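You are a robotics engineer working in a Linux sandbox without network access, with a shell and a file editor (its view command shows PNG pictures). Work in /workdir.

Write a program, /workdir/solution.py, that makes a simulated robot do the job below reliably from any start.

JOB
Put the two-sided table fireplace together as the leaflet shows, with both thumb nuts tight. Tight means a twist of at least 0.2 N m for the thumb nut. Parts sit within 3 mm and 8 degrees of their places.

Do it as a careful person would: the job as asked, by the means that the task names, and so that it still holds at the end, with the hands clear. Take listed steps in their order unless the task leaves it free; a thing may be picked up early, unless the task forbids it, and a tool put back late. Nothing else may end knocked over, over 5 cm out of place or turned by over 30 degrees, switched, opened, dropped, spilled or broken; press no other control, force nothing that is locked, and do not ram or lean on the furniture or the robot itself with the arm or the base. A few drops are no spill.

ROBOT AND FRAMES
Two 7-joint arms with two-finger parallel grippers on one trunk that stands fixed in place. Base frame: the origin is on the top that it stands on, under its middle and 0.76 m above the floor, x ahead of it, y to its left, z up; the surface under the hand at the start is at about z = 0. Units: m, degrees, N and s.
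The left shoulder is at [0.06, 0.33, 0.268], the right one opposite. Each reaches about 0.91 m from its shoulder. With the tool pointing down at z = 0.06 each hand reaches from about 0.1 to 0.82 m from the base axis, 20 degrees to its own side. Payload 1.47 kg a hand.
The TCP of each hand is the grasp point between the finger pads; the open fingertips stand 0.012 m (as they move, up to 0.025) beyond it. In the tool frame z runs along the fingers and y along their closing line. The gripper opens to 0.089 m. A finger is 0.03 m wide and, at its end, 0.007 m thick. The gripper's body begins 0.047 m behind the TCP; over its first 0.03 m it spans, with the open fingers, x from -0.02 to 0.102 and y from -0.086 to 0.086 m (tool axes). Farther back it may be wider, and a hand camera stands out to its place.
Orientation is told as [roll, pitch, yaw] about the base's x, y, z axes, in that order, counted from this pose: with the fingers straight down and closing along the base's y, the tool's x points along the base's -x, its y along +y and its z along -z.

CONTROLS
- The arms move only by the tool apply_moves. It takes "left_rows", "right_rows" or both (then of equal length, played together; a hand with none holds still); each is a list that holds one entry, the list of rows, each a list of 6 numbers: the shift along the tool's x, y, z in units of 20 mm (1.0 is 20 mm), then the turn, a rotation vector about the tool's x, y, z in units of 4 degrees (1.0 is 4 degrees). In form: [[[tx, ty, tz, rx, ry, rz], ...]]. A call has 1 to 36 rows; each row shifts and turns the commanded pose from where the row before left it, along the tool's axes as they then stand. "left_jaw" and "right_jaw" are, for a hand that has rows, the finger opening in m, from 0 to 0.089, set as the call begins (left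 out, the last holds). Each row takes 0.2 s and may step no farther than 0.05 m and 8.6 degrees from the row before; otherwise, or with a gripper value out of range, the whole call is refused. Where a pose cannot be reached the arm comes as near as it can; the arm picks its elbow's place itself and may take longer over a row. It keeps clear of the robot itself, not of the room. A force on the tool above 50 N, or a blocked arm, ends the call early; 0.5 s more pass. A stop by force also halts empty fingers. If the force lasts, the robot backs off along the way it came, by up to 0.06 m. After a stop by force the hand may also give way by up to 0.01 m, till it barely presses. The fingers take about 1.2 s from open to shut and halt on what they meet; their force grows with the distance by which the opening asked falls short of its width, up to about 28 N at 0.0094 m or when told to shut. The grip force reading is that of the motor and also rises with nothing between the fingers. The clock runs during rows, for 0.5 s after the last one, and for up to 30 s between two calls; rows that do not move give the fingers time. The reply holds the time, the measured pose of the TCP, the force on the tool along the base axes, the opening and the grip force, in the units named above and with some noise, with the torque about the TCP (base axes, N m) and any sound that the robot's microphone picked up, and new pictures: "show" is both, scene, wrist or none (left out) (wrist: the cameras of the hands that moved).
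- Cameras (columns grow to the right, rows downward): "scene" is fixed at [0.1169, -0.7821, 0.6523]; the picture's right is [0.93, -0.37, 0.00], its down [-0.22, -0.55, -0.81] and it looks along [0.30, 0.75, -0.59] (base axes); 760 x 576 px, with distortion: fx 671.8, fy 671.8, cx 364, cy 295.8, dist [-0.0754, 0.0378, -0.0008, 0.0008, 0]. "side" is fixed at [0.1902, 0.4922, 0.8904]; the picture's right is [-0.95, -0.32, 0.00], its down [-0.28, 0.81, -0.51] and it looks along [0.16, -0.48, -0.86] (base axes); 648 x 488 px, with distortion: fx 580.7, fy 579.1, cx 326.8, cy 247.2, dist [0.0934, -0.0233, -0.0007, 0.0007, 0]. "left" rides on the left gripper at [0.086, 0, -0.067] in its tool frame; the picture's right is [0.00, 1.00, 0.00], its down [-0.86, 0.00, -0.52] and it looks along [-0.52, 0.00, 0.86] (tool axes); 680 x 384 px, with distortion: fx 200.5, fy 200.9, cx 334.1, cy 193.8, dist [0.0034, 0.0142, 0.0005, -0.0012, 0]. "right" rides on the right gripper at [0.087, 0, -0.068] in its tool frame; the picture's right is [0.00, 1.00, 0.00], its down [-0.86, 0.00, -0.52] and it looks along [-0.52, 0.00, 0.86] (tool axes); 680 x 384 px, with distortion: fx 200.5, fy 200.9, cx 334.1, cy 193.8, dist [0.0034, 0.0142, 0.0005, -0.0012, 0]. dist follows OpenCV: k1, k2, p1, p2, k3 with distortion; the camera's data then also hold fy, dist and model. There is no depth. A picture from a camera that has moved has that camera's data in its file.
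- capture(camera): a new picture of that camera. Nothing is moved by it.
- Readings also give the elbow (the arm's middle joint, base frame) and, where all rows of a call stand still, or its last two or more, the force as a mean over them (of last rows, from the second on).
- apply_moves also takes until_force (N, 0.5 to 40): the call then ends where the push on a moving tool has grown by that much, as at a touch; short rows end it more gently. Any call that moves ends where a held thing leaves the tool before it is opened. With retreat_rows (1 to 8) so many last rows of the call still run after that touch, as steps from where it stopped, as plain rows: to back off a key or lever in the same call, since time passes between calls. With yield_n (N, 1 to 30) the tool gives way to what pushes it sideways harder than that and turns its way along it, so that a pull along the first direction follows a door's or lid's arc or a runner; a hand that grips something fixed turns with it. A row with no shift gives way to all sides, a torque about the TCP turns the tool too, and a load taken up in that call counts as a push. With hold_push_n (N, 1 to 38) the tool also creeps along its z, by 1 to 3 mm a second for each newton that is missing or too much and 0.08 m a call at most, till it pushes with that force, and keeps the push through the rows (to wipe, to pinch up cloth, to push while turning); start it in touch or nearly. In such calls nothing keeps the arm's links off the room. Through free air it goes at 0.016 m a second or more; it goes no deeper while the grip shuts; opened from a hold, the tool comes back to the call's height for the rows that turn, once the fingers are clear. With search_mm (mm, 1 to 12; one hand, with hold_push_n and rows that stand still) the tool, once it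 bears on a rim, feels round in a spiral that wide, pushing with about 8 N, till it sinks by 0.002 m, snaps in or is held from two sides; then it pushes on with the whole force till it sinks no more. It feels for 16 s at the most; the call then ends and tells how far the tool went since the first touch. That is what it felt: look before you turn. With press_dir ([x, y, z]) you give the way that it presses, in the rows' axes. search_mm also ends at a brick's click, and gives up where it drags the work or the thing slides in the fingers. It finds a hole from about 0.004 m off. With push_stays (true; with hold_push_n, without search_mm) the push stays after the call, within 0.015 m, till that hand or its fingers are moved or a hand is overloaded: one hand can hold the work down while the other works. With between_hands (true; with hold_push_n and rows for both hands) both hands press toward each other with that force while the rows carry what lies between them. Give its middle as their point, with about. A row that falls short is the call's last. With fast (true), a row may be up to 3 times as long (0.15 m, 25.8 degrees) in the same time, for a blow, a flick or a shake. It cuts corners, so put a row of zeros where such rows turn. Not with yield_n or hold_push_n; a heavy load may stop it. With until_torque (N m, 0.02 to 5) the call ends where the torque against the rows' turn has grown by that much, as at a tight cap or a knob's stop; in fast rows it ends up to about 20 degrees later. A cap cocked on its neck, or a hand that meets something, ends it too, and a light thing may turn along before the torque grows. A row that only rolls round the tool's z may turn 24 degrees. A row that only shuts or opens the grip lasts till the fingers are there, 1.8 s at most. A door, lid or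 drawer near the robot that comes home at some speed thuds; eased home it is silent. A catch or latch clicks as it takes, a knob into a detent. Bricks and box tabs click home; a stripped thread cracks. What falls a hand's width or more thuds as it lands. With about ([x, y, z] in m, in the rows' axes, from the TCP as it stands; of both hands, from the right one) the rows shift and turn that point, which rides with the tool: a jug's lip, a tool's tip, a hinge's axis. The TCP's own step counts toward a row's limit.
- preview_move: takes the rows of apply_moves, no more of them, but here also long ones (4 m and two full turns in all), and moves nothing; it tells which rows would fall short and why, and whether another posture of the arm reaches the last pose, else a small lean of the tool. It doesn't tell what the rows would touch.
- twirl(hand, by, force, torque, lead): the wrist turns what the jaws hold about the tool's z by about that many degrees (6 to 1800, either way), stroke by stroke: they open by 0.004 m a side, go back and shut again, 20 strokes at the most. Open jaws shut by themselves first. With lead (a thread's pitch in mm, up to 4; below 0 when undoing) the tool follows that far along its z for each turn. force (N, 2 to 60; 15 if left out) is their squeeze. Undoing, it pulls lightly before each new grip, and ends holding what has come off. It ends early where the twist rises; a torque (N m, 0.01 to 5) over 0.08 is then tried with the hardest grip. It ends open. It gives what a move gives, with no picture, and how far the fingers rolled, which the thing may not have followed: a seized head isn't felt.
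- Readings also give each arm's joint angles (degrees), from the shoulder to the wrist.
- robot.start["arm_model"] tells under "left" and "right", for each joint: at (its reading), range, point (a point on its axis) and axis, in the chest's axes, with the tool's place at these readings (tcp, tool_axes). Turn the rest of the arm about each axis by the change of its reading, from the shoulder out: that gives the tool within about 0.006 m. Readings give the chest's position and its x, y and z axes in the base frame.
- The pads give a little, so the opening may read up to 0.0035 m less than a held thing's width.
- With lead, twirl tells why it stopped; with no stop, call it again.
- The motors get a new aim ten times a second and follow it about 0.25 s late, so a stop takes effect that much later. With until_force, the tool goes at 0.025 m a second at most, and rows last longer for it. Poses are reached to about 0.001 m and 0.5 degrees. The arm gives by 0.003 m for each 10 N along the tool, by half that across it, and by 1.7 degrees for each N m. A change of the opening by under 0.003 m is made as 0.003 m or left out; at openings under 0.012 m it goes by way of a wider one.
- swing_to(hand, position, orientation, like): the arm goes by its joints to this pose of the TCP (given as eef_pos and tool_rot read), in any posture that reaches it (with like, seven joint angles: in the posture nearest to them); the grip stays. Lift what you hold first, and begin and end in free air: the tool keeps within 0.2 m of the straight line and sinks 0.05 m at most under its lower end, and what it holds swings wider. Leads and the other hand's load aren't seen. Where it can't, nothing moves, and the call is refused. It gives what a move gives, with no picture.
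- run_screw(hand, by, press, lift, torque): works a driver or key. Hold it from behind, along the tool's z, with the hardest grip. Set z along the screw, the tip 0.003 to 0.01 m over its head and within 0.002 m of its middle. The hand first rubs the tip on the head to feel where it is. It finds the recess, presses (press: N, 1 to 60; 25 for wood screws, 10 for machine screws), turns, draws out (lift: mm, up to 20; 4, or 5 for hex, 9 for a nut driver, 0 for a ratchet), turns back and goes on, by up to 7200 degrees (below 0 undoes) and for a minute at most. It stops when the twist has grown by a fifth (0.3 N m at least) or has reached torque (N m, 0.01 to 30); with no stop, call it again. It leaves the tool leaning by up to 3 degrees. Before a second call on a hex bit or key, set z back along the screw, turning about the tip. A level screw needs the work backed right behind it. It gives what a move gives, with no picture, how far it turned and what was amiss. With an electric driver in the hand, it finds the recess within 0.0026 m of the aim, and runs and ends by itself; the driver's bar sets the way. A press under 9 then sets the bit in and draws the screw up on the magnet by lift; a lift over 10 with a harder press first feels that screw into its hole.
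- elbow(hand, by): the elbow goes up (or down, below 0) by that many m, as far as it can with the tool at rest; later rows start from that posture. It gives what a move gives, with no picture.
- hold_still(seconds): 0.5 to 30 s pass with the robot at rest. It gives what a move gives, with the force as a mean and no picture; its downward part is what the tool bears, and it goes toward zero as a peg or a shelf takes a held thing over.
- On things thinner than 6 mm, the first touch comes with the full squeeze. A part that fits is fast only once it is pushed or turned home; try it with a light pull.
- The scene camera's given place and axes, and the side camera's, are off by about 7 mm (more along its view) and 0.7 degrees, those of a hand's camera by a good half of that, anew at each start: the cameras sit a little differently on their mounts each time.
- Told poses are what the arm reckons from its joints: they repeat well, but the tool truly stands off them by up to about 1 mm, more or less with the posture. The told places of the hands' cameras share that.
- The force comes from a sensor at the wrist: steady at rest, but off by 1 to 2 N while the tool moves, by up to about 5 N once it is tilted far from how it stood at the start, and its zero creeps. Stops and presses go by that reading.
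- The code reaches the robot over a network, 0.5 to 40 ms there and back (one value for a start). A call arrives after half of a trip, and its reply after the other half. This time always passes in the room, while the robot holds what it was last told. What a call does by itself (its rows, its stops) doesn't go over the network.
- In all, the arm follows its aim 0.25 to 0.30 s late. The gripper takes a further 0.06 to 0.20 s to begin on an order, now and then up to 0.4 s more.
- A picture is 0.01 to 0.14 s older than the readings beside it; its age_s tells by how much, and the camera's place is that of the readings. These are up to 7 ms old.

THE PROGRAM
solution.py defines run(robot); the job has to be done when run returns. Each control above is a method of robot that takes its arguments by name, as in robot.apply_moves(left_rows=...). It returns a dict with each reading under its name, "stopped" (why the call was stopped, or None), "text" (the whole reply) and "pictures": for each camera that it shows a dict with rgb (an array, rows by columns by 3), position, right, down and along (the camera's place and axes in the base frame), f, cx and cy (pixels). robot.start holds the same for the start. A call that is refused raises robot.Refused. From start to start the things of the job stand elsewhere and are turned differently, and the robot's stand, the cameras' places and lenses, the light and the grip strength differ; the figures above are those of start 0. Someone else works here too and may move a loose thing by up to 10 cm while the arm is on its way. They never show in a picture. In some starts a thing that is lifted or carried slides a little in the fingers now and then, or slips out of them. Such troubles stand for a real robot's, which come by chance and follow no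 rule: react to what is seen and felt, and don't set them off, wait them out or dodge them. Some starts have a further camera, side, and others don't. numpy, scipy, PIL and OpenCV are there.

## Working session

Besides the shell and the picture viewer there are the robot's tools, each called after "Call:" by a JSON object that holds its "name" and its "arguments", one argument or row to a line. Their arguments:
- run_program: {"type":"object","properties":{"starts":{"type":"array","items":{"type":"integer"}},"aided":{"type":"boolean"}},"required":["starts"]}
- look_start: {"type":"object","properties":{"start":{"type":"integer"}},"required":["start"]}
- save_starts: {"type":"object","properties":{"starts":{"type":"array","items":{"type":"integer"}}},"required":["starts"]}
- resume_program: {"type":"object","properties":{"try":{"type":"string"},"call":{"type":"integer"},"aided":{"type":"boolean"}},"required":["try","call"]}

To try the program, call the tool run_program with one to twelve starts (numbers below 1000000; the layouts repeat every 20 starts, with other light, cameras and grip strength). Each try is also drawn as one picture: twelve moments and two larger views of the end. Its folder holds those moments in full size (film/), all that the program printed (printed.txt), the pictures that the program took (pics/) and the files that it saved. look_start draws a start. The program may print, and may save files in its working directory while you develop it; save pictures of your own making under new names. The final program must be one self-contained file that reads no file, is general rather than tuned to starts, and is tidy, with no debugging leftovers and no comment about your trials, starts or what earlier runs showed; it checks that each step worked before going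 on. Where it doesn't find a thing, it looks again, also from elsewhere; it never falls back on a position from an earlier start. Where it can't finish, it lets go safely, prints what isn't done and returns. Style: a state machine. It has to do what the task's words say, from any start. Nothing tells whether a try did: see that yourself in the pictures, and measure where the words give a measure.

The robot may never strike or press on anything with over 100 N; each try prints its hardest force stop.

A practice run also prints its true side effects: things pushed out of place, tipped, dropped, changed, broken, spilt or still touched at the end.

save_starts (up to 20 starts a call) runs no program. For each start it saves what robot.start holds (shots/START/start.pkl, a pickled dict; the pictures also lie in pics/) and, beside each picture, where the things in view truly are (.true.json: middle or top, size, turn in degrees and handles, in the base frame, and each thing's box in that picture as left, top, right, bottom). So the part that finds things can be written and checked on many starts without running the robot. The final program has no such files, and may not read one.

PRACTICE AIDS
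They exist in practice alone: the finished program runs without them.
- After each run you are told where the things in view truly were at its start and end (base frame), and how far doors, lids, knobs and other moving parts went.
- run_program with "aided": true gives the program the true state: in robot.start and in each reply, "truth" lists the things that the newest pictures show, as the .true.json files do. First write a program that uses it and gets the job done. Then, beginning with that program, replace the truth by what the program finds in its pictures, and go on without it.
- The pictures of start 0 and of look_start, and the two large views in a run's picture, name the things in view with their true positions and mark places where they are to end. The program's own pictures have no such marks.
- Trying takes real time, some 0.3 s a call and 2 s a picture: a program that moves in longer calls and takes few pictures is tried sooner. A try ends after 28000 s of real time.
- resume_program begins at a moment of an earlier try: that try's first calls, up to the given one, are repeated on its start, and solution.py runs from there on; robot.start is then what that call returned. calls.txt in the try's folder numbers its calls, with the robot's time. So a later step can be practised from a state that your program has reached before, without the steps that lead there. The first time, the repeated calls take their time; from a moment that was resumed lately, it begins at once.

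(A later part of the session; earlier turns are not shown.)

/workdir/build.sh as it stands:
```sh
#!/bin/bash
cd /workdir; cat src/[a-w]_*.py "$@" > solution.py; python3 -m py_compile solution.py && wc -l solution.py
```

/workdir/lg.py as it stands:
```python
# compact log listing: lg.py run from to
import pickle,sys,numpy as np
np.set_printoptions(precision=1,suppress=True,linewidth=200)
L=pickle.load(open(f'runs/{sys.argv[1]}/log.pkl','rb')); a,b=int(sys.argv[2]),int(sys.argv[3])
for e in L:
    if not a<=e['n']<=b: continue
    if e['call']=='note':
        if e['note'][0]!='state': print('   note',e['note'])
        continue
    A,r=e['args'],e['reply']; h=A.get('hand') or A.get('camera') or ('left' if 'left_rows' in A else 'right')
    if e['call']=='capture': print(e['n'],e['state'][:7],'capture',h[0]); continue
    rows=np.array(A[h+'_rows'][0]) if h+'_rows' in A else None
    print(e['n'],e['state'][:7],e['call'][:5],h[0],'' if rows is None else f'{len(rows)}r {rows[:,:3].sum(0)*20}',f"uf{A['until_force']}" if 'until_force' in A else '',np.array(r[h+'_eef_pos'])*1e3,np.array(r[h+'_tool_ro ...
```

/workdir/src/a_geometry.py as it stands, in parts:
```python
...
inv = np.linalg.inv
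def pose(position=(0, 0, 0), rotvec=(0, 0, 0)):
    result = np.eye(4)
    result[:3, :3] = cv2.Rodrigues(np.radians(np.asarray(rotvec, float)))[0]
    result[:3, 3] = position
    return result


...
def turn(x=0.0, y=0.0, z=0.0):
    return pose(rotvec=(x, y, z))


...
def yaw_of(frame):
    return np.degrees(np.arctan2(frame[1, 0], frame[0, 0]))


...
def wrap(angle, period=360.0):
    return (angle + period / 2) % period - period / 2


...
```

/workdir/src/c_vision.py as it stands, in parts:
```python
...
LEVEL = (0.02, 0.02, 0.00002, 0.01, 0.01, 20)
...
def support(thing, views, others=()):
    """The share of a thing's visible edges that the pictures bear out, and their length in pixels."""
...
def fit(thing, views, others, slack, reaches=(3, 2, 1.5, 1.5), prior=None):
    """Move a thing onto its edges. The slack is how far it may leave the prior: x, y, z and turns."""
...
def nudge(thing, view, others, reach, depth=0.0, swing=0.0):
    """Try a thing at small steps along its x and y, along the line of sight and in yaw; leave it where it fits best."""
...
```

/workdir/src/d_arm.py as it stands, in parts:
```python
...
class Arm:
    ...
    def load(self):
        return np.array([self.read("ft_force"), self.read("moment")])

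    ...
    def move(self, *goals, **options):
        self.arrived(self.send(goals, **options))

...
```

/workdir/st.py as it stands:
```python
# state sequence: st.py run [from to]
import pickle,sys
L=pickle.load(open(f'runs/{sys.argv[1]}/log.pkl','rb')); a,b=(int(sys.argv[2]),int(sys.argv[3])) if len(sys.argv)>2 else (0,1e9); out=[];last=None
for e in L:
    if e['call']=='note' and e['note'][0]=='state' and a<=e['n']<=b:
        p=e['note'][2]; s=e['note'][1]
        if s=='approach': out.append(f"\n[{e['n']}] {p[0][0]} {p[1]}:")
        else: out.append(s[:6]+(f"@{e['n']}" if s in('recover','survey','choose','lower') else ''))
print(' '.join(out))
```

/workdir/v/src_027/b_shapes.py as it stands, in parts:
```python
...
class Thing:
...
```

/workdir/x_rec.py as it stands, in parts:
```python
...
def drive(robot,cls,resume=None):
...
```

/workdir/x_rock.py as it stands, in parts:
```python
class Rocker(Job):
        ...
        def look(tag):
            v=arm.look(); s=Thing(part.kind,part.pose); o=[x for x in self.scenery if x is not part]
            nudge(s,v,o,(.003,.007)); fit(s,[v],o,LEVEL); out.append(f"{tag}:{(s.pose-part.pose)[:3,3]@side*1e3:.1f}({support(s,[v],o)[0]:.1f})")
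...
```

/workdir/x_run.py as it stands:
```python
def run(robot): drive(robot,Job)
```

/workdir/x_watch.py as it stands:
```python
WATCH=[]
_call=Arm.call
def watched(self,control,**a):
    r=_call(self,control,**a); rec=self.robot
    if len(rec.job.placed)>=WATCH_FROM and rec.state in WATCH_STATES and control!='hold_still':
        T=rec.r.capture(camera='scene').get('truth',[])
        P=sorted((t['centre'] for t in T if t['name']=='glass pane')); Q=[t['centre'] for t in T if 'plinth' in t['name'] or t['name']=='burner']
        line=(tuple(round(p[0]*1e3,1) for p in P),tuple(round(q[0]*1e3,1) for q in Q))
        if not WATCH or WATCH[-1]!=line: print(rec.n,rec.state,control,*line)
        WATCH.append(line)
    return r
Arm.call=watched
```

```bash
cd /workdir
cat > x_twist.py <<'E'
class Twister(Job):
    def rail(self,view,part):
        s=Thing(part.kind,part.pose); o=[x for x in self.scenery if x is not part]
        nudge(s,view,o,(.003,.007)); fit(s,[view],o,LEVEL); d=inv(part.pose)@s.pose
        return f"{d[1,3]*1e3*np.sign(part.pose[0,1]):.1f}/{yaw_of(d):.2f}({support(s,[view],o)[0]:.1f})"
    def steady(self):
        arm,part,grasp=self.plan[:3]
        arm.move(arm.aim,still=3); t0=arm.load; y0=yaw_of(arm.tool); out=[f"F{np.round(t0[0]-self.tare[0],1)} Mz0 {t0[1,2]-self.tare[1,2]:.2f}"]
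        for k in range(8):
            arm.move(arm.aim@turn(z=0.4),still=3); d=arm.load-self.tare
            out.append(f"{wrap(yaw_of(arm.tool)-y0):.1f}:{d[1,2]:.2f}")
            if abs(d[1,2])>0.3: break
        out.append(f"F{np.round(d[0],1)}"); out.append(self.rail(arm.look(),part))
        for gap in (0.003,0.02): arm.move(arm.aim,jaw=grasp.width+gap,still=10)
        out.append(self.rail(arm.look(),part)); print(*out)
        return self.verify
def run(robot): drive(robot,Twister,resume=RESUME)
E
cat > x_cfg.py <<'E'
RESUME=('027_start23',325)
WATCH_FROM=10
WATCH_STATES=('lower','release','start_thread','verify')
E
./build.sh x_rec.py x_watch.py x_cfg.py x_twist.py
```

```text
1800 solution.py
```

Call:
{"name": "resume_program", "arguments": {
  "try": "027_start23",
  "call": 325,
  "aided": true
}}

```text
start 23: the program ran to its end; ended at 1260 s after 245 calls; force stops 0; side effects: none; picture: runs/032_start23/film.png
truly, at the start (base frame, m): burner middle [0.458, 0.183, 0.035], turned -88.0 degrees; brown log middle [0.516, 0.183, 0.014], turned -92.0 degrees; white log middle [0.295, -0.27, 0.014], turned 0.0 degrees; sandstone block middle [0.26, 0.231, 0.023], turned -2.0 degrees; sandstone block middle [0.4, 0.135, 0.023], turned -1.0 degrees; slate block middle [0.26, 0.135, 0.023], turned 0.0 degrees; slate block middle [0.33, 0.231, 0.023], turned 1.0 degrees; sandstone block middle [0.4, 0.231, 0.023], turned 2.0 degrees; sandstone block middle [0.329, 0.115, 0.023], turned -41.0 degrees; glass pane middle [0.465, -0.265, 0.066], turned 0.0 degrees; glass pane middle [0.465, -0.307, 0.066], turned 0.0 degrees; fireplace hood middle [0.39, -0.405, 0.029], turned 0.0 degrees; thumb nut middle [0.291, -0.329, 0.013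], turned -80.0 degrees; thumb nut middle [0.357, -0.315, 0.013], turned 84.0 degrees; kettle lid middle [0.534, 0.396, 0.215], turned to -0.0 degrees (shut 0.0, open 82.0); fireplace parts tray middle [0.39, 0.183, 0.006], turned -90.0 degrees
truly, at the end (base frame, m): burner middle [0.42, -0.085, 0.05], turned -90.0 degrees; brown log middle [0.42, -0.086, 0.059], turned -90.0 degrees; white log middle [0.42, -0.085, 0.077], turned -90.0 degrees; sandstone block middle [0.42, 0.016, 0.126], turned 90.0 degrees; sandstone block middle [0.42, -0.184, 0.054], turned 90.0 degrees; slate block middle [0.42, -0.185, 0.09], turned 90.0 degrees; slate block middle [0.419, 0.015, 0.09], turned 90.0 degrees; sandstone block middle [0.42, 0.015, 0.054], turned 89.0 degrees; sandstone block middle [0.42, -0.185, 0.126], turned 90.0 degrees; glass pane middle [0.377, -0.085, 0.081], turned 90.0 degrees; glass pane middle [0.457, -0.084, 0.081], turned 90.0 degrees; fireplace hood middle [0.42, -0.085, 0.168], turned -90.0 degrees; thumb nut middle [0.42, -0.185, 0.156], turned -36.0 degrees; thumb nut middle [0.42, 0.015, 0.156], turned -94.0 degrees; kettle lid middle [0.534, 0.396, 0.215], turned to -0.0 degrees (shut 0.0, open 82.0); water jug middle [0.29, 0.47, 0.105], turned 110.0 degrees
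truly, parts that move: kettle lid turns from 0 (shut) to 82 (open) degrees: -0 at the start, -0 to -0 on the way, -0 at the end
F[ 0.2 -0.4 -0.3] Mz0 -0.02 -0.2:0.13 -0.5:0.43 F[ 1.  -0.4 -1. ] -0.0/-0.16(0.9) -5.7/0.11(0.7)
364 verify apply_moves (457.0, 465.0) (420.0, 420.0)
405 lower apply_moves (379.0, 457.0) (420.0, 420.0)
406 lower apply_moves (380.0, 457.0) (420.0, 420.0)
410 lower apply_moves (379.0, 457.0) (420.0, 420.0)
F[-0.5  0.2 -0.2] Mz0 0.01 -0.3:0.10 -0.5:0.46 F[ 0.1  0.1 -0.8] -0.9/-0.24(0.8) 6.3/0.22(0.7)
420 verify apply_moves (383.0, 457.0) (420.0, 420.0)
475 start_thread apply_moves (383.0, 463.0) (420.0, 420.0)
515 start_thread apply_moves (377.0, 457.0) (420.0, 420.0)
The fireplace is put together and both nuts are tight.
```

```bash
cd /workdir; diff -r src v/src_027 && ./build.sh x_rec.py x_run.py; df -h /workdir | tail -1; du -sh runs
```

```text
1769 solution.py
/dev/vda        252G  6.1G   76G   8% /
4.3G	runs
```

Call:
{"name": "run_program", "arguments": {
  "starts": [22,25,26,28,29,32]
}}

```text
start 22: the program ran to its end; ended at 1526 s after 608 calls; force stops 0; side effects: none; picture: runs/033_start22/film.png
truly, at the start (base frame, m): burner middle [0.403, 0.227, 0.035], turned -89.0 degrees; brown log middle [0.461, 0.225, 0.014], turned -93.0 degrees; white log middle [0.245, -0.22, 0.014], turned 0.0 degrees; sandstone block middle [0.206, 0.279, 0.023], turned -3.0 degrees; sandstone block middle [0.343, 0.205, 0.023], turned 86.0 degrees; slate block middle [0.204, 0.183, 0.023], turned -1.0 degrees; slate block middle [0.276, 0.277, 0.023], turned 0.0 degrees; sandstone block middle [0.346, 0.276, 0.023], turned 1.0 degrees; sandstone block middle [0.274, 0.181, 0.023], turned 2.0 degrees; glass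 pane middle [0.415, -0.215, 0.066], turned 0.0 degrees; glass pane middle [0.415, -0.257, 0.066], turned 0.0 degrees; fireplace hood middle [0.34, -0.355, 0.029], turned 0.0 degrees; thumb nut middle [0.203, -0.279, 0.013], turned 112.0 degrees; thumb nut middle [0.278, -0.257, 0.013], turned -97.0 degrees; kettle lid middle [0.484, 0.446, 0.215], turned to -0.0 degrees (shut 0.0, open 82.0); fireplace plinth middle [0.37, -0.035, 0.078], turned -90.0 degrees
truly, at the end (base frame, m): burner middle [0.37, -0.035, 0.05], turned -90.0 degrees; brown log middle [0.369, -0.035, 0.059], turned -90.0 degrees; white log middle [0.37, -0.036, 0.077], turned -90.0 degrees; sandstone block middle [0.37, 0.065, 0.126], turned 90.0 degrees; sandstone block middle [0.37, 0.065, 0.054], turned -90.0 degrees; slate block middle [0.371, 0.065, 0.09], turned 90.0 degrees; slate block middle [0.37, -0.135, 0.09], turned 90.0 degrees; sandstone block middle [0.369, -0.134, 0.054], turned 90.0 degrees; sandstone block middle [0.37, -0.135, 0.126], turned 90.0 degrees; glass pane middle [0.33, -0.034, 0.081], turned -90.0 degrees; glass pane middle [0.41, -0.034, 0.081], turned -90.0 degrees; fireplace hood middle [0.369, -0.036, 0.168], turned -90.0 degrees; thumb nut middle [0.37, 0.065, 0.156], turned 97.0 degrees; thumb nut middle [0.37, -0.135, 0.156], turned -19.0 degrees; kettle lid middle [0.484, 0.446, 0.215], turned to -0.0 degrees (shut 0.0, open 82.0); water jug middle [0.24, 0.52, 0.105], turned 110.0 degrees
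truly, parts that move: kettle lid turns from 0 (shut) to 82 (open) degrees: -0 at the start, -0 to -0 on the way, -0 at the end
The fireplace is put together and both nuts are tight.

start 25: the program ran to its end; ended at 1226 s after 524 calls; force stops 0; side effects: none; picture: runs/033_start25/film.png
truly, at the start (base frame, m): burner middle [0.422, 0.192, 0.035], turned 79.0 degrees; brown log middle [0.477, 0.173, 0.014], turned -92.0 degrees; white log middle [0.295, -0.27, 0.014], turned 0.0 degrees; sandstone block middle [0.221, 0.223, 0.023], turned -2.0 degrees; sandstone block middle [0.36, 0.126, 0.023], turned -1.0 degrees; slate block middle [0.22, 0.127, 0.023], turned 0.0 degrees; slate block middle [0.291, 0.222, 0.023], turned 1.0 degrees; sandstone block middle [0.361, 0.222, 0.023], turned 2.0 degrees; sandstone block middle [0.293, 0.145, 0.023], turned -101.0 degrees; glass pane middle [0.465, -0.265, 0.066], turned 0.0 degrees; glass pane middle [0.465, -0.307, 0.066], turned 0.0 degrees; fireplace hood middle [0.39, -0.405, 0.029], turned 0.0 degrees; thumb nut middle [0.262, -0.319, 0.013], turned 90.0 degrees; thumb nut middle [0.363, -0.315, 0.013], turned 154.0 degrees; kettle lid middle [0.534, 0.396, 0.215], turned to -0.0 degrees (shut 0.0, open 82.0); fireplace parts tray middle [0.351, 0.174, 0.006], turned -90.0 degrees
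truly, at the end (base frame, m): burner middle [0.42, -0.085, 0.05], turned 90.0 degrees; brown log middle [0.42, -0.085, 0.059], turned -90.0 degrees; white log middle [0.42, -0.085, 0.077], turned -91.0 degrees; sandstone block middle [0.42, 0.015, 0.126], turned -90.0 degrees; sandstone block middle [0.42, -0.185, 0.126], turned 90.0 degrees; slate block middle [0.42, -0.184, 0.09], turned 90.0 degrees; slate block middle [0.42, 0.016, 0.09], turned 90.0 degrees; sandstone block middle [0.419, -0.185, 0.054], turned 90.0 degrees; sandstone block middle [0.42, 0.015, 0.054], turned -90.0 degrees; glass pane middle [0.38, -0.084, 0.081], turned 90.0 degrees; glass pane middle [0.46, -0.085, 0.081], turned 90.0 degrees; fireplace hood middle [0.42, -0.084, 0.168], turned -90.0 degrees; thumb nut middle [0.42, 0.015, 0.156], turned 139.0 degrees; thumb nut middle [0.42, -0.185, 0.156], turned -180.0 degrees; kettle lid middle [0.534, 0.396, 0.215], turned to -0.0 degrees (shut 0.0, open 82.0); water jug middle [0.29, 0.47, 0.105], turned 110.0 degrees
truly, parts that move: kettle lid turns from 0 (shut) to 82 (open) degrees: -0 at the start, -0 to -0 on the way, -0 at the end
The fireplace is put together and both nuts are tight.

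start 26: the program ran to its end; ended at 1380 s after 581 calls; force stops 0; side effects: none; picture: runs/033_start26/film.png
truly, at the start (base frame, m): burner middle [0.45, 0.251, 0.035], turned -90.0 degrees; brown log middle [0.497, 0.278, 0.014], turned -92.0 degrees; white log middle [0.295, -0.17, 0.014], turned 0.0 degrees; sandstone block middle [0.241, 0.328, 0.023], turned -2.0 degrees; sandstone block middle [0.38, 0.231, 0.023], turned -1.0 degrees; slate block middle [0.239, 0.214, 0.023], turned -176.0 degrees; slate block middle [0.311, 0.328, 0.023], turned 1.0 degrees; sandstone block middle [0.381, 0.327, 0.023], turned 2.0 degrees; sandstone block middle [0.31, 0.232, 0.023], turned 3.0 degrees; glass pane middle [0.465, -0.166, 0.066], turned 0.0 degrees; glass pane middle [0.465, -0.208, 0.066], turned 0.0 degrees; fireplace hood middle [0.39, -0.305, 0.029], turned 0.0 degrees; thumb nut middle [0.262, -0.219, 0.013], turned 90.0 degrees; thumb nut middle [0.332, -0.219, 0.013], turned 90.0 degrees; fireplace plinth middle [0.42, 0.015, 0.078], turned -90.0 degrees; leaflet middle [0.663, 0.068, 0.133], turned -90.0 degrees
truly, at the end (base frame, m): burner middle [0.42, 0.015, 0.05], turned -90.0 degrees; brown log middle [0.421, 0.015, 0.059], turned -90.0 degrees; white log middle [0.42, 0.015, 0.077], turned 90.0 degrees; sandstone block middle [0.42, 0.116, 0.126], turned 90.0 degrees; sandstone block middle [0.42, 0.114, 0.054], turned 90.0 degrees; slate block middle [0.42, 0.115, 0.09], turned 91.0 degrees; slate block middle [0.42, -0.085, 0.09], turned 90.0 degrees; sandstone block middle [0.42, -0.085, 0.126], turned 90.0 degrees; sandstone block middle [0.419, -0.085, 0.054], turned 90.0 degrees; glass pane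 middle [0.46, 0.015, 0.081], turned -90.0 degrees; glass pane middle [0.38, 0.015, 0.081], turned -90.0 degrees; fireplace hood middle [0.42, 0.014, 0.168], turned -90.0 degrees; thumb nut middle [0.42, -0.085, 0.156], turned 150.0 degrees; thumb nut middle [0.42, 0.115, 0.156], turned -171.0 degrees; kettle lid middle [0.534, 0.496, 0.215], turned to -0.0 degrees (shut 0.0, open 82.0); water jug middle [0.29, 0.57, 0.105], turned 110.0 degrees
truly, parts that move: kettle lid turns from 0 (shut) to 82 (open) degrees: -0 at the start, -0 to -0 on the way, -0 at the end
start_thread: the thumb nut does not take the thread
  [547] step 13
The fireplace is put together and both nuts are tight.

start 28: the program ran to its end; ended at 1248 s after 535 calls; force stops 0; side effects: none; picture: runs/033_start28/film.png
truly, at the start (base frame, m): burner middle [0.462, 0.169, 0.035], turned -102.0 degrees; brown log middle [0.516, 0.183, 0.014], turned -92.0 degrees; white log middle [0.293, -0.272, 0.014], turned -2.0 degrees; sandstone block middle [0.26, 0.231, 0.023], turned -2.0 degrees; sandstone block middle [0.4, 0.135, 0.023], turned -1.0 degrees; slate block middle [0.26, 0.135, 0.023], turned 0.0 degrees; slate block middle [0.33, 0.231, 0.023], turned 1.0 degrees; sandstone block middle [0.4, 0.231, 0.023], turned 2.0 degrees; sandstone block middle [0.33, 0.135, 0.023], turned 3.0 degrees; glass pane middle [0.463, -0.274, 0.066], turned -2.0 degrees; glass pane middle [0.462, -0.316, 0.066], turned -2.0 degrees; fireplace hood middle [0.383, -0.41, 0.029], turned -2.0 degrees; thumb nut middle [0.258, -0.319, 0.013], turned 88.0 degrees; thumb nut middle [0.328, -0.322, 0.013], turned 88.0 degrees; fireplace plinth middle [0.42, -0.085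, 0.078], turned -90.0 degrees; kettle lid middle [0.534, 0.396, 0.215], turned to -0.0 degrees (shut 0.0, open 82.0)
truly, at the end (base frame, m): burner middle [0.42, -0.085, 0.05], turned -90.0 degrees; brown log middle [0.421, -0.085, 0.059], turned -90.0 degrees; white log middle [0.42, -0.085, 0.077], turned -90.0 degrees; sandstone block middle [0.42, 0.015, 0.126], turned 90.0 degrees; sandstone block middle [0.42, 0.015, 0.054], turned 90.0 degrees; slate block middle [0.42, -0.184, 0.09], turned 89.0 degrees; slate block middle [0.421, 0.016, 0.09], turned 90.0 degrees; sandstone block middle [0.419, -0.185, 0.054], turned 90.0 degrees; sandstone block middle [0.42, -0.185, 0.126], turned 90.0 degrees; glass pane middle [0.38, -0.085, 0.081], turned 90.0 degrees; glass pane middle [0.46, -0.084, 0.081], turned 90.0 degrees; fireplace hood middle [0.42, -0.085, 0.168], turned -90.0 degrees; thumb nut middle [0.42, 0.015, 0.156], turned -172.0 degrees; thumb nut middle [0.42, -0.185, 0.156], turned 113.0 degrees; kettle lid middle [0.534, 0.396, 0.215], turned to -0.0 degrees (shut 0.0, open 82.0); water jug middle [0.29, 0.47, 0.105], turned 110.0 degrees
truly, parts that move: kettle lid turns from 0 (shut) to 82 (open) degrees: -0 at the start, -0 to -0 on the way, -0 at the end
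The fireplace is put together and both nuts are tight.

start 29: the program did not end by itself; ended at 33967 s after 37361 calls; force stops 0; side effects: none; picture: runs/033_start29/film.png
truly, at the start (base frame, m): burner middle [0.408, 0.233, 0.035], turned -88.0 degrees; brown log middle [0.466, 0.233, 0.014], turned -92.0 degrees; white log middle [0.245, -0.22, 0.014], turned 0.0 degrees; sandstone block middle [0.21, 0.281, 0.023], turned -2.0 degrees; sandstone block middle [0.35, 0.185, 0.023], turned -1.0 degrees; slate block middle [0.21, 0.185, 0.023], turned 0.0 degrees; slate block middle [0.273, 0.274, 0.023], turned 92.0 degrees; sandstone block middle [0.35, 0.281, 0.023], turned 2.0 degrees; sandstone block middle [0.28, 0.185, 0.023], turned 3.0 degrees; glass pane middle [0.415, -0.215, 0.066], turned 0.0 degrees; glass pane middle [0.415, -0.257, 0.066], turned 0.0 degrees; fireplace hood middle [0.34, -0.355, 0.029], turned 0.0 degrees; thumb nut middle [0.212, -0.269, 0.013], turned 90.0 degrees; thumb nut middle [0.282, -0.269, 0.013], turned 90.0 degrees; kettle lid middle [0.484, 0.446, 0.215], turned to -0.0 degrees (shut 0.0, open 82.0); fireplace parts tray middle [0.34, 0.233, 0.006], turned -90.0 degrees
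truly, at the end (base frame, m): burner middle [0.37, -0.035, 0.05], turned -90.0 degrees; brown log middle [0.218, -0.112, 0.01], turned -90.0 degrees; white log middle [0.245, -0.22, 0.014], turned 0.0 degrees; sandstone block middle [0.21, 0.281, 0.023], turned -2.0 degrees; sandstone block middle [0.35, 0.185, 0.023], turned -1.0 degrees; slate block middle [0.21, 0.185, 0.023], turned 0.0 degrees; slate block middle [0.273, 0.274, 0.023], turned 92.0 degrees; sandstone block middle [0.35, 0.281, 0.023], turned 2.0 degrees; sandstone block middle [0.28, 0.185, 0.023], turned 3.0 degrees; glass pane middle [0.415, -0.215, 0.066], turned 0.0 degrees; glass pane middle [0.415, -0.257, 0.066], turned 0.0 degrees; fireplace hood middle [0.34, -0.355, 0.029], turned 0.0 degrees; thumb nut middle [0.212, -0.269, 0.013], turned 90.0 degrees; thumb nut middle [0.282, -0.269, 0.013], turned 90.0 degrees; fireplace plinth middle [0.37, -0.035, 0.078], turned -90.0 degrees; fireplace parts tray middle [0.34, -0.303, 0.012], turned -90.0 degrees
truly, parts that move: kettle lid turns from 0 (shut) to 82 (open) degrees: -0 at the start, -0 to -0 on the way, -0 at the end
re it was sent (None)
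finish: the left hand did not get where it was sent (None)
finish: the left hand did not get where it was sent (None)
finish: the left hand did not get where it was sent (None)
finish: the left hand did not get where it was sent (None)
finish: the left hand did not get where it was sent (None)
finish: the left hand did not get where it was sent (None)
finish: the left hand did not get where it was sent (None)
finish: the left hand did not get where it was sent (None)
finish: the left hand did not get where it was sent (None)
finish: the left hand did not get where it was sent (None)
finish: the left hand did not get where it was sent (None)
finish: the left hand did not get where it was sent (None)
finish: the left hand did not get where it was sent (None)
finish: the left hand did not get where it was sent (None)
finish: the left hand did not get where it was sent (None)
finish: the left hand did not get where it was sent (None)
finish: the left hand did not get where it was sent (None)
finish: the left hand did not get where it was sent (None)
finish: the left hand did not get where it was sent (None)
finish: the left hand did not get where it was sent (None)
finish: the left hand did not get where it was sent (None)
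finish: the left hand did not get where it was sent (None)
finish: the left hand did not get where it was sent (None)
finish: the left hand did not get where it was sent (None)
finish: the left hand did not get where it was sent (None)
finish: the left hand did not get where it was sent (None)
finish: the left hand did not get where it was sent (None)
finish: the left hand did not get where it was sent (None)
finish: the left hand did not get where it was sent (None)
finish: the left hand did not get where it was sent (None)
finish: the left hand did not get where it was sent (None)
finish: the left hand did not get where it was sent (None)
finish: the left hand did not get where it was sent (None)
finish: the left hand did not get where it was sent (None)
finish: the left hand did not get where it was sent (None)
finish: the left hand did not get where it was sent (None)
finish: the left hand did not get where it was sent (None)
finish: the left hand did not get where it was sent (None)
finish: the left hand did not get where it was sent (None)
finish: the left hand did not get where it was sent (None)
finish: the left hand did not get where it was sent (None)
finish: the left hand did not get where it was sent (None)

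start 32: the program ran to its end; ended at 1241 s after 586 calls; force stops 0; side effects: none; picture: runs/033_start32/film.png
truly, at the start (base frame, m): burner middle [0.458, 0.133, 0.035], turned -88.0 degrees; brown log middle [0.516, 0.133, 0.014], turned -92.0 degrees; white log middle [0.295, -0.32, 0.014], turned 0.0 degrees; sandstone block middle [0.258, 0.205, 0.023], turned -174.0 degrees; sandstone block middle [0.4, 0.085, 0.023], turned -1.0 degrees; slate block middle [0.26, 0.085, 0.023], turned 0.0 degrees; slate block middle [0.325, 0.208, 0.023], turned 0.0 degrees; sandstone block middle [0.4, 0.181, 0.023], turned 2.0 degrees; sandstone block middle [0.33, 0.085, 0.023], turned 3.0 degrees; glass pane middle [0.465, -0.315, 0.066], turned 0.0 degrees; glass pane middle [0.465, -0.357, 0.066], turned 0.0 degrees; fireplace hood middle [0.39, -0.455, 0.029], turned 0.0 degrees; thumb nut middle [0.262, -0.369, 0.013], turned 90.0 degrees; thumb nut middle [0.332, -0.369, 0.013], turned 90.0 degrees; kettle lid middle [0.534, 0.346, 0.215], turned to -0.0 degrees (shut 0.0, open 82.0); fireplace plinth middle [0.42, -0.135, 0.078], turned -90.0 degrees
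truly, at the end (base frame, m): burner middle [0.421, -0.135, 0.05], turned -90.0 degrees; brown log middle [0.422, -0.135, 0.059], turned -90.0 degrees; white log middle [0.422, -0.135, 0.077], turned -90.0 degrees; sandstone block middle [0.422, -0.035, 0.126], turned -91.0 degrees; sandstone block middle [0.421, -0.035, 0.054], turned 90.0 degrees; slate block middle [0.42, -0.235, 0.09], turned 90.0 degrees; slate block middle [0.422, -0.035, 0.09], turned 90.0 degrees; sandstone block middle [0.42, -0.235, 0.054], turned 90.0 degrees; sandstone block middle [0.42, -0.235, 0.126], turned 90.0 degrees; glass pane middle [0.381, -0.135, 0.081], turned 90.0 degrees; glass pane middle [0.463, -0.135, 0.081], turned 90.0 degrees; fireplace hood middle [0.421, -0.135, 0.168], turned -91.0 degrees; thumb nut middle [0.427, -0.018, 0.156], turned -128.0 degrees; thumb nut middle [0.42, -0.235, 0.156], turned -178.0 degrees; kettle lid middle [0.534, 0.346, 0.215], turned to -0.0 degrees (shut 0.0, open 82.0); water jug middle [0.29, 0.42, 0.105], turned 110.0 degrees
truly, parts that move: kettle lid turns from 0 (shut) to 82 (open) degrees: -0 at the start, -0 to -0 on the way, -0 at the end
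approach: the thumb nut is not where it was seen
  [458] step 12
tighten: the right hand did not get where it was sent (None)
  [545] step 14
tighten: the right hand did not get where it was sent (None)
  [549] step 14
tighten: the right hand met something on its way
  [552] step 14
tighten: the right hand met something on its way
  [556] step 14
tighten: the right hand met something on its way
  [560] step 14
tighten: the right hand met something on its way
  [564] step 14
tighten: the right hand met something on its way
  [568] step 14
tighten: the right hand met something on its way
  [572] step 14
tighten: the right hand met something on its way
  [576] step 14
tighten: the right hand met something on its way
  [580] step 14
tighten: the right hand met something on its way
Not done: tighten the thumb nut
```

```bash
cd /workdir; ls -la runs/033_start29 | head; head -40 runs/033_start29/printed.txt | cut -c1-200; wc -l runs/033_start29/printed.txt runs/033_start29/calls.txt; ls runs/033_start29/pics | wc -l
```

```text
total 3168
drwxr-xr-x  4 agent agent    4096 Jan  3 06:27 .
drwxr-xr-x 70 agent agent    4096 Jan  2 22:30 ..
-rw-r--r--  1 agent agent 1004606 Jan  1  1970 calls.txt
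drwxr-xr-x  2 agent agent    4096 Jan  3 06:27 film
-rw-r--r--  1 agent agent 1026504 Jan  1  1970 film.png
drwxr-xr-x  2 agent agent    4096 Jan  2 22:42 pics
-rw-r--r--  1 agent agent 1098009 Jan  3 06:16 printed.txt
-rw-r--r--  1 agent agent   84038 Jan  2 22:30 solution.py
carry: the left hand did not get where it was sent (stopped in row 4 (left hand): the held thing left the tool; the commanded pose is now the measured one)
  [83] step 1
verify: the left hand did not get where it was sent (None)
  [144] step 1
recover: the left hand did not get where it was sent (None)
  [147] step 1
recover: the left hand did not get where it was sent (None)
  [150] step 1
recover: the left hand did not get where it was sent (None)
  [153] step 1
recover: the left hand did not get where it was sent (None)
  [156] step 1
recover: the left hand did not get where it was sent (None)
  [159] step 1
recover: the left hand did not get where it was sent (None)
  [162] step 1
recover: the left hand did not get where it was sent (None)
  [165] step 1
recover: the left hand did not get where it was sent (None)
  [168] step 1
recover: the left hand did not get where it was sent (None)
finish: the left hand did not get where it was sent (None)
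finish: the left hand did not get where it was sent (None)
finish: the left hand did not get where it was sent (None)
finish: the left hand did not get where it was sent (None)
finish: the left hand did not get where it was sent (None)
finish: the left hand did not get where it was sent (None)
finish: the left hand did not get where it was sent (None)
finish: the left hand did not get where it was sent (None)
finish: the left hand did not get where it was sent (None)
finish: the left hand did not get where it was sent (None)
finish: the left hand did not get where it was sent (None)
finish: the left hand did not get where it was sent (None)
finish: the left hand did not get where it was sent (None)
finish: the left hand did not get where it was sent (None)
finish: the left hand did not get where it was sent (None)
finish: the left hand did not get where it was sent (None)
finish: the left hand did not get where it was sent (None)
finish: the left hand did not get where it was sent (None)
finish: the left hand did not get where it was sent (None)
  18616 runs/033_start29/printed.txt
  37361 runs/033_start29/calls.txt
  55977 total
74
```

```bash
cd /workdir && python3 st.py 033_start32 | tail -12 | cut -c1-260; python3 lg.py 033_start32 500 556 | cut -c1-190
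```

```text
[134] l sandstone block: grasp carry align enter lower@165 releas verify choose@176 
[176] l sandstone block: grasp carry align enter lower@202 releas verify choose@209 
[209] l slate block: grasp carry align enter lower@232 releas verify choose@239 
[239] l slate block: grasp carry align enter lower@262 releas verify choose@269 
[269] l sandstone block: grasp carry align enter lower@292 releas verify choose@299 
[299] l sandstone block: grasp carry align enter lower@323 releas verify choose@330 
[330] r glass pane: grasp carry align enter level_ lower@363 releas steady verify choose@381 
[381] r glass pane: grasp carry align enter level_ lower@409 releas steady verify choose@423 
[423] r hood: grasp carry align enter lower@445 releas verify choose@451 
[451] r thumb nut: recove@458 survey@460 choose@474 
[474] r thumb nut: grasp carry align start_ releas tighte verify choose@516 
[516] r thumb nut: grasp carry align start_ releas tighte recove@545 tighte recove@549 tighte recove@552 tighte recove@556 tighte recove@560 tighte recove@564 tighte recove@568 tighte recove@572 tighte recove@576 tighte recove@580 tighte give_u finish report
500 start_t apply r 20r [ 0.   0.  11.6] uf2 [ 418.9 -229.6  186.9] [  0.    0.1 -70.7] F [-0.7  0.3  0.9] w 25.5 [ 0.5 -0.7  7.5] the force on the tool changed 
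501 start_t apply r 1r [0. 0. 0.]  [ 420.2 -234.   183.9] [ -0.1  -0.1 -71.1] F [-0.9 -0.3  0.9] w 25.5 [-4.2 -0.5  4.5] it sank and bears again, or is
502 start_t apply r 13r [-0. -0. -6.] uf5 [ 420.3 -233.9  184.1] [ -0.1  -0.1 -71.1] F [-0.4  0.2  0.2] w 25.5 [-4.2 -0.6  4.7] the force on the tool changed 
503 release apply r 1r [0. 0. 0.]  [ 420.3 -234.   183.9] [ -0.1  -0.1 -71.1] F [-0.5  0.2  0.8] w 33.6  
504 tighten apply r 1r [ 4.1 -0.8 -0. ]  [ 418.2 -230.5  183.9] [ -0.1  -0.1 -71.1] F [-0.5  0.1  0.3] w 33.6  
505 tighten apply r 1r [0.  0.  2.3] uf4 [ 417.8 -230.4  181.7] [ -0.1  -0.1 -71.1] F [-0.7  0.1  0.6] w 33.6  
506 tighten twirl r   [ 421.2 -235.2  179.1] [  0.3  -0.1 -11.8] F [-0.7 -0.1  0.6] w 38.9  
507 tighten apply r 1r [4.  4.2 0. ]  [ 417.9 -230.   178.9] [ -0.2   0.  -11.8] F [-0.5 -0.1  0.5] w 38.9  
508 tighten apply r 1r [ 0.   0.  -2.7] uf4 [ 417.9 -230.2  182.2] [ -0.1   0.  -11.8] F [-0.8  0.   0.7] w 38.9  
509 tighten twirl r   [ 419.9 -234.9  179.8] [  0.9   0.3 -12.5] F [-0.6  0.1  0.5] w 38.9  
510 tighten apply r 1r [2.7 4.1 0.1]  [ 417.9 -230.7  179.7] [ -0.1   0.  -12.6] F [-0.5 -0.2  1. ] w 38.9  
511 tighten apply r 1r [ 0.  0. -2.] uf4 [ 417.5 -230.4  181.5] [ -0.2   0.  -12.5] F [-0.4  0.3  0.4] w 38.9  
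512 tighten twirl r   [ 420.  -235.   182.1] [  0.    0.3 141. ] F [-0.6  0.   0.6] w 38.9  the twist at the wrist rose to
513 verify apply r 8r [  0.2   0.  -30. ] uf4 [ 420.5 -234.2  212.3] [  0.    0.4 141. ] F [-0.9  0.   0.5] w 38.9  
514 verify apply r 1r [  0.2   0.  -30. ]  [ 419.5 -234.5  241.9] [  0.    0.3 141. ] F [-0.3  0.2  0.3] w 38.9  
515 verify hold_ r   [ 419.6 -234.4  241.8] [  0.    0.3 141. ] F [-0.4  0.   0.5] w 38.9  
516 verify capture r
517 approac swing r   [ 263.5 -371.7  241.8] [  -8.1   -0.1 -148.1] F [-0.6 -0.3  0.7] w 38.9  
518 approac hold_ r   [ 263.8 -371.6  241.9] [  -8.    -0.1 -148.2] F [-0.5 -0.3  0.7] w 38.9  
519 approac capture r
520 approac apply r 1r [ 1.2  0.2 -0. ]  [ 264.8 -371.9  241.8] [  -8.    -0.1 -143.9] F [-0.4 -0.1  0.3] w 38.9  
521 approac apply r 35r [  0.   25.9 184.3] uf4 [ 263.4 -370.6   55.1] [  -8.1   -0.1 -143.9] F [-0.5 -0.2  0.7] w 38.9  
522 approac hold_ r   [ 263.5 -370.7   55.3] [  -8.    -0.1 -143.9] F [-0.6 -0.2  0.6] w 38.9  
523 approac capture r
524 grasp apply r 3r [-1.8 -0.1  0. ]  [ 262.1 -371.5   55.2] [  -8.1   -0.1 -162.8] F [-0.3  0.   0.7] w 38.9  
525 grasp apply r 7r [ 0.   2.9 20.4] uf3 [ 262.3 -370.7   34.7] [  -8.1   -0.1 -162.7] F [-0.5 -0.2  0.7] w 38.9  
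526 grasp apply r 1r [0. 0. 0.]  [ 262.4 -370.7   34.8] [  -8.1   -0.1 -162.7] F [-0.2  0.1  1. ] w 26.9  
527 carry apply r 5r [  0.   -2.8 -19.8]  [ 262.8 -371.1   55. ] [  -8.1   -0.1 -162.7] F [-0.7 -0.1  0.2] w 26.9 [-264.9  261.4 -122.7] 
528 carry apply r 5r [   0.   -26.6 -189.6]  [ 261.7 -370.6  246. ] [  -8.1   -0.2 -162.7] F [-0.7 -0.3 -0.5] w 26.9 [-264.1  262.4   68.3] 
529 carry swing r   [471.9 -61.2 246.9] [  0.   -0.1 -30.8] F [-0.2  0.1 -0.2] w 26.9 [-46.2 -38.3  69. ] 
530 align hold_ r   [471.9 -61.2 246.9] [  0.   -0.1 -30.8] F [-0.3  0.1 -0.1] w 26.9 [-46.2 -38.3  69. ] 
531 align capture r
532 align apply r 3r [59.   2.6  0. ]  [422.2 -29.2 247.4] [  0.    0.  -29.1] F [-0.4 -0.4  0. ] w 26.5 [-0.   0.1 70.1] 
533 align apply r 14r [-0.   0.  52.6] uf4 [422.5 -29.  193.6] [  0.    0.  -29.1] F [-0.7 -0.2 -0.1] w 26.5 [ 0.1 -0.3 16.3] 
534 align hold_ r   [422.6 -29.  193.9] [  0.    0.  -29.1] F [-0.6 -0.3 -0.1] w 26.5 [ 0.  -0.3 16.6] 
535 align capture r
536 start_t apply r 1r [0.9 0.3 0. ]  [421.6 -28.7 193.7] [  0.    0.  -29.8] F [-0.5 -0.4  0. ] w 26.5 [-0.3  0.5 15.7] 
537 start_t apply r 24r [-0.   0.  13.9] uf6 [421.7 -28.  185.3] [  0.    0.  -29.8] F [-0.4 -0.5  1.1] w 26.0 [0.3 0.1 7.3] the force on the tool changed 
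538 start_t apply r 13r [ 0. -0. -6.] uf5 [422.  -28.6 192.1] [  0.    0.  -29.8] F [-0.6 -0.1  0.1] w 26.0 [-0.3  0.1 14.1] 
539 start_t apply r 1r [ 0.2  0.3 -0. ]  [422.  -28.6 192. ] [  0.    0.  -29.8] F [-0.7 -0.1  0. ] w 26.0 [-0.3  0.1 14. ] 
540 start_t apply r 21r [-0.   0.  12.1] uf2 [422.2 -28.1 185.4] [  0.    0.  -29.8] F [-0.9 -0.6  0.9] w 26.0 [ 0.1 -0.3  7.4] the force on the tool changed 
541 start_t apply r 1r [0. 0. 0.]  [423.8 -19.5 180.3] [  0.2  -0.1 -29.8] F [ 0.4 -3.4  9.6] w 25.5 [ 7.6 -4.9  2.3] 
542 start_t apply r 13r [-0.  0. -6.] uf5 [422.4 -18.5 180.2] [  0.    0.  -29.8] F [-0.3  0.   0.7] w 25.5 [ 9.  -3.8  2.3] the force on the tool changed 
543 release apply r 1r [0. 0. 0.]  [421.5 -18.2 180.2] [  0.    0.  -29.8] F [-0.7 -0.2  0.4] w 33.6  
544 tighten apply r 1r [-3.9 -9.2 -0. ]  [420.2 -24.3 182.4] [  0.3   0.2 -29.5] F [0.9 6.1 1.4] w 34.7  
545 tighten hold_ r   [420.6 -24.5 182.6] [  0.4   0.3 -29.6] F [0.7 6.2 1.6] w 34.7  
546 recover apply r 1r [0. 0. 0.]  [420.6 -24.5 182.6] [  0.4   0.3 -29.6] F [0.8 6.1 1.5] w 34.7  
547 recover apply r 15r [  0.3   0.4 -59.5] uf12 [420.6 -27.7 240.3] [ -0.3   0.4 -29.8] F [-0.8  0.   0.7] w 33.6  
548 tighten apply r 1r [-2.4 -3.1 -0. ]  [420.9 -32.3 240.1] [ -0.7  -0.2 -29.8] F [-0.6  0.2  0.6] w 33.6  
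549 tighten hold_ r   [420.7 -32.  240.1] [ -0.7  -0.2 -29.7] F [-0.7  0.1  0.6] w 33.6  
550 recover apply r 1r [0. 0. 0.]  [420.7 -32.  240.1] [ -0.7  -0.2 -29.7] F [-0.8  0.1  0.5] w 33.6  
551 tighten apply r 1r [ 1.4  3.3 -0. ]  [421.5 -27.9 240.4] [ -0.1   0.4 -29.7] F [-0.9 -0.2  0.3] w 33.6  
552 tighten apply r 15r [ 0.   0.  58.4] uf4 [421.7 -27.8 188.8] [  0.1   0.4 -29.7] F [-1.   0.   1.4] w 33.6  the force on the tool changed 
553 recover apply r 1r [0. 0. 0.]  [421.7 -27.8 188.8] [  0.    0.4 -29.7] F [-1.  -0.1  1.5] w 33.6  
554 recover apply r 14r [  0.    0.  -53.3] uf12 [421.1 -28.6 241.7] [  0.    0.4 -29.8] F [-0.4 -0.5  0.3] w 33.6  
555 tighten apply r 1r [ 0.2 -0.8  0. ]  [421.2 -28.6 241.8] [  0.    0.4 -29.7] F [-0.5 -0.4  0.2] w 33.6  
556 tighten apply r 16r [ 0.   0.  60.4] uf4 [420.6 -28.4 188.7] [  0.2   0.3 -29.7] F [-0.9 -0.3  0.8] w 33.6  the force on the tool changed 
```

```bash
cd /workdir && sed -n 80,150p runs/033_start29/calls.txt | cut -c1-120 | awk '{printf "%s | ", $0} END{print ""}' | cut -c1-2500; ls runs/033_start29/pics | tail -24 | tr '\n' ' '; ls runs/033_start29/film; python3 - <<'E'
import json,glob
for f in sorted(glob.glob('/workdir/runs/033_start29/pics/*.json'))[-8:]:
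    d=json.load(open(f)); print(f[-20:],d.get('position'),d.get('along'),d.get('right'))
E
```

```text
80 193.7 s apply_moves | 81 194.8 s apply_moves | 82 196.4 s apply_moves | 83 197.8 s apply_moves | 84 198.9 s apply_moves | 85 200.2 s swing_to | 86 201.2 s hold_still | 87 201.3 s capture | 88 203.7 s swing_to | 89 204.7 s hold_still | 90 204.8 s capture | 91 238.2 s swing_to | 92 240.0 s swing_to | 93 241.1 s hold_still | 94 241.1 s capture | 95 243.5 s swing_to | 96 244.6 s hold_still | 97 244.6 s capture | 98 277.9 s swing_to | 99 279.0 s hold_still | 100 279.0 s capture | 101 283.0 s swing_to | 102 284.0 s hold_still | 103 284.1 s capture | 104 315.8 s swing_to | 105 318.8 s swing_to | 106 319.9 s hold_still | 107 319.9 s capture | 108 323.9 s swing_to | 109 324.9 s hold_still | 110 325.0 s capture | 111 359.1 s swing_to | 112 360.2 s hold_still | 113 360.2 s capture | 114 379.2 s swing_to | 115 380.6 s swing_to | 116 381.6 s hold_still | 117 381.6 s capture | 118 413.2 s swing_to | 119 414.8 s swing_to | 120 415.6 s apply_moves | 121 416.6 s hold_still | 122 416.6 s capture | 123 418.0 s apply_moves | 124 425.6 s apply_moves | 125 426.6 s hold_still | 126 426.7 s capture | 127 427.7 s apply_moves | 128 429.8 s apply_moves | 129 431.2 s apply_moves | 130 432.8 s apply_moves | 131 434.5 s apply_moves | 132 437.1 s swing_to | 133 438.1 s hold_still | 134 438.1 s capture | 135 439.3 s apply_moves | 136 447.5 s apply_moves | 137 448.6 s hold_still | 138 448.6 s capture | 139 449.6 s apply_moves | 140 451.6 s apply_moves | 141 452.6 s apply_moves | 142 455.4 s apply_moves | 143 456.7 s apply_moves | 144 457.8 s hold_still | 145 458.5 s apply_moves | 146 459.5 s apply_moves | 147 460.5 s hold_still | 148 461.3 s apply_moves | 149 462.1 s apply_moves | 150 463.1 s hold_still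 | 
112_right.json 112_right.png 115_right.json 115_right.png 119_right.json 119_right.png 122_right.json 122_right.png 127_left.json 127_left.png 130_left.json 130_left.png 134_left.json 134_left.png 139_right.json 139_right.png 145_left.json 145_left.png 149_left.json 149_left.png 158_left.json 158_left.png 162_left.json 162_left.png 00_0s.png
01_437s.png
02_1871s.png
03_3468s.png
04_5799s.png
05_8744s.png
06_11898s.png
07_17938s.png
08_20924s.png
09_24406s.png
10_29966s.png
11_33967s.png
9/pics/127_left.json [0.269, -0.0349, 0.3084] [0.5075, 0.0922, -0.8567] [-0.1745, 0.9847, 0.0026]
9/pics/130_left.json [0.3506, 0.0251, 0.309] [-0.5081, 0.0934, -0.8562] [-0.1772, -0.9842, -0.0022]
9/pics/134_left.json [0.3701, 0.2448, 0.3688] [-0.0005, 0.5157, -0.8567] [-1.0, -0.0036, -0.0015]
/pics/139_right.json [0.37, -0.3136, 0.3677] [0.0011, -0.5151, -0.8571] [1.0, 0.0003, 0.0012]
9/pics/145_left.json [0.4452, 0.1601, 0.2741] [0.0488, 0.513, -0.8571] [-0.9957, 0.093, -0.001]
9/pics/149_left.json [0.4449, 0.16, 0.1303] [0.049, 0.513, -0.857] [-0.9957, 0.0934, -0.0011]
9/pics/158_left.json [0.1785, -0.2019, 0.294] [0.4278, 0.5145, -0.7431] [-0.8671, 0.0013, -0.4982]
9/pics/162_left.json [0.1732, -0.1986, 0.1019] [0.4311, 0.504, -0.7484] [-0.8679, 0.0047, -0.4968]
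```

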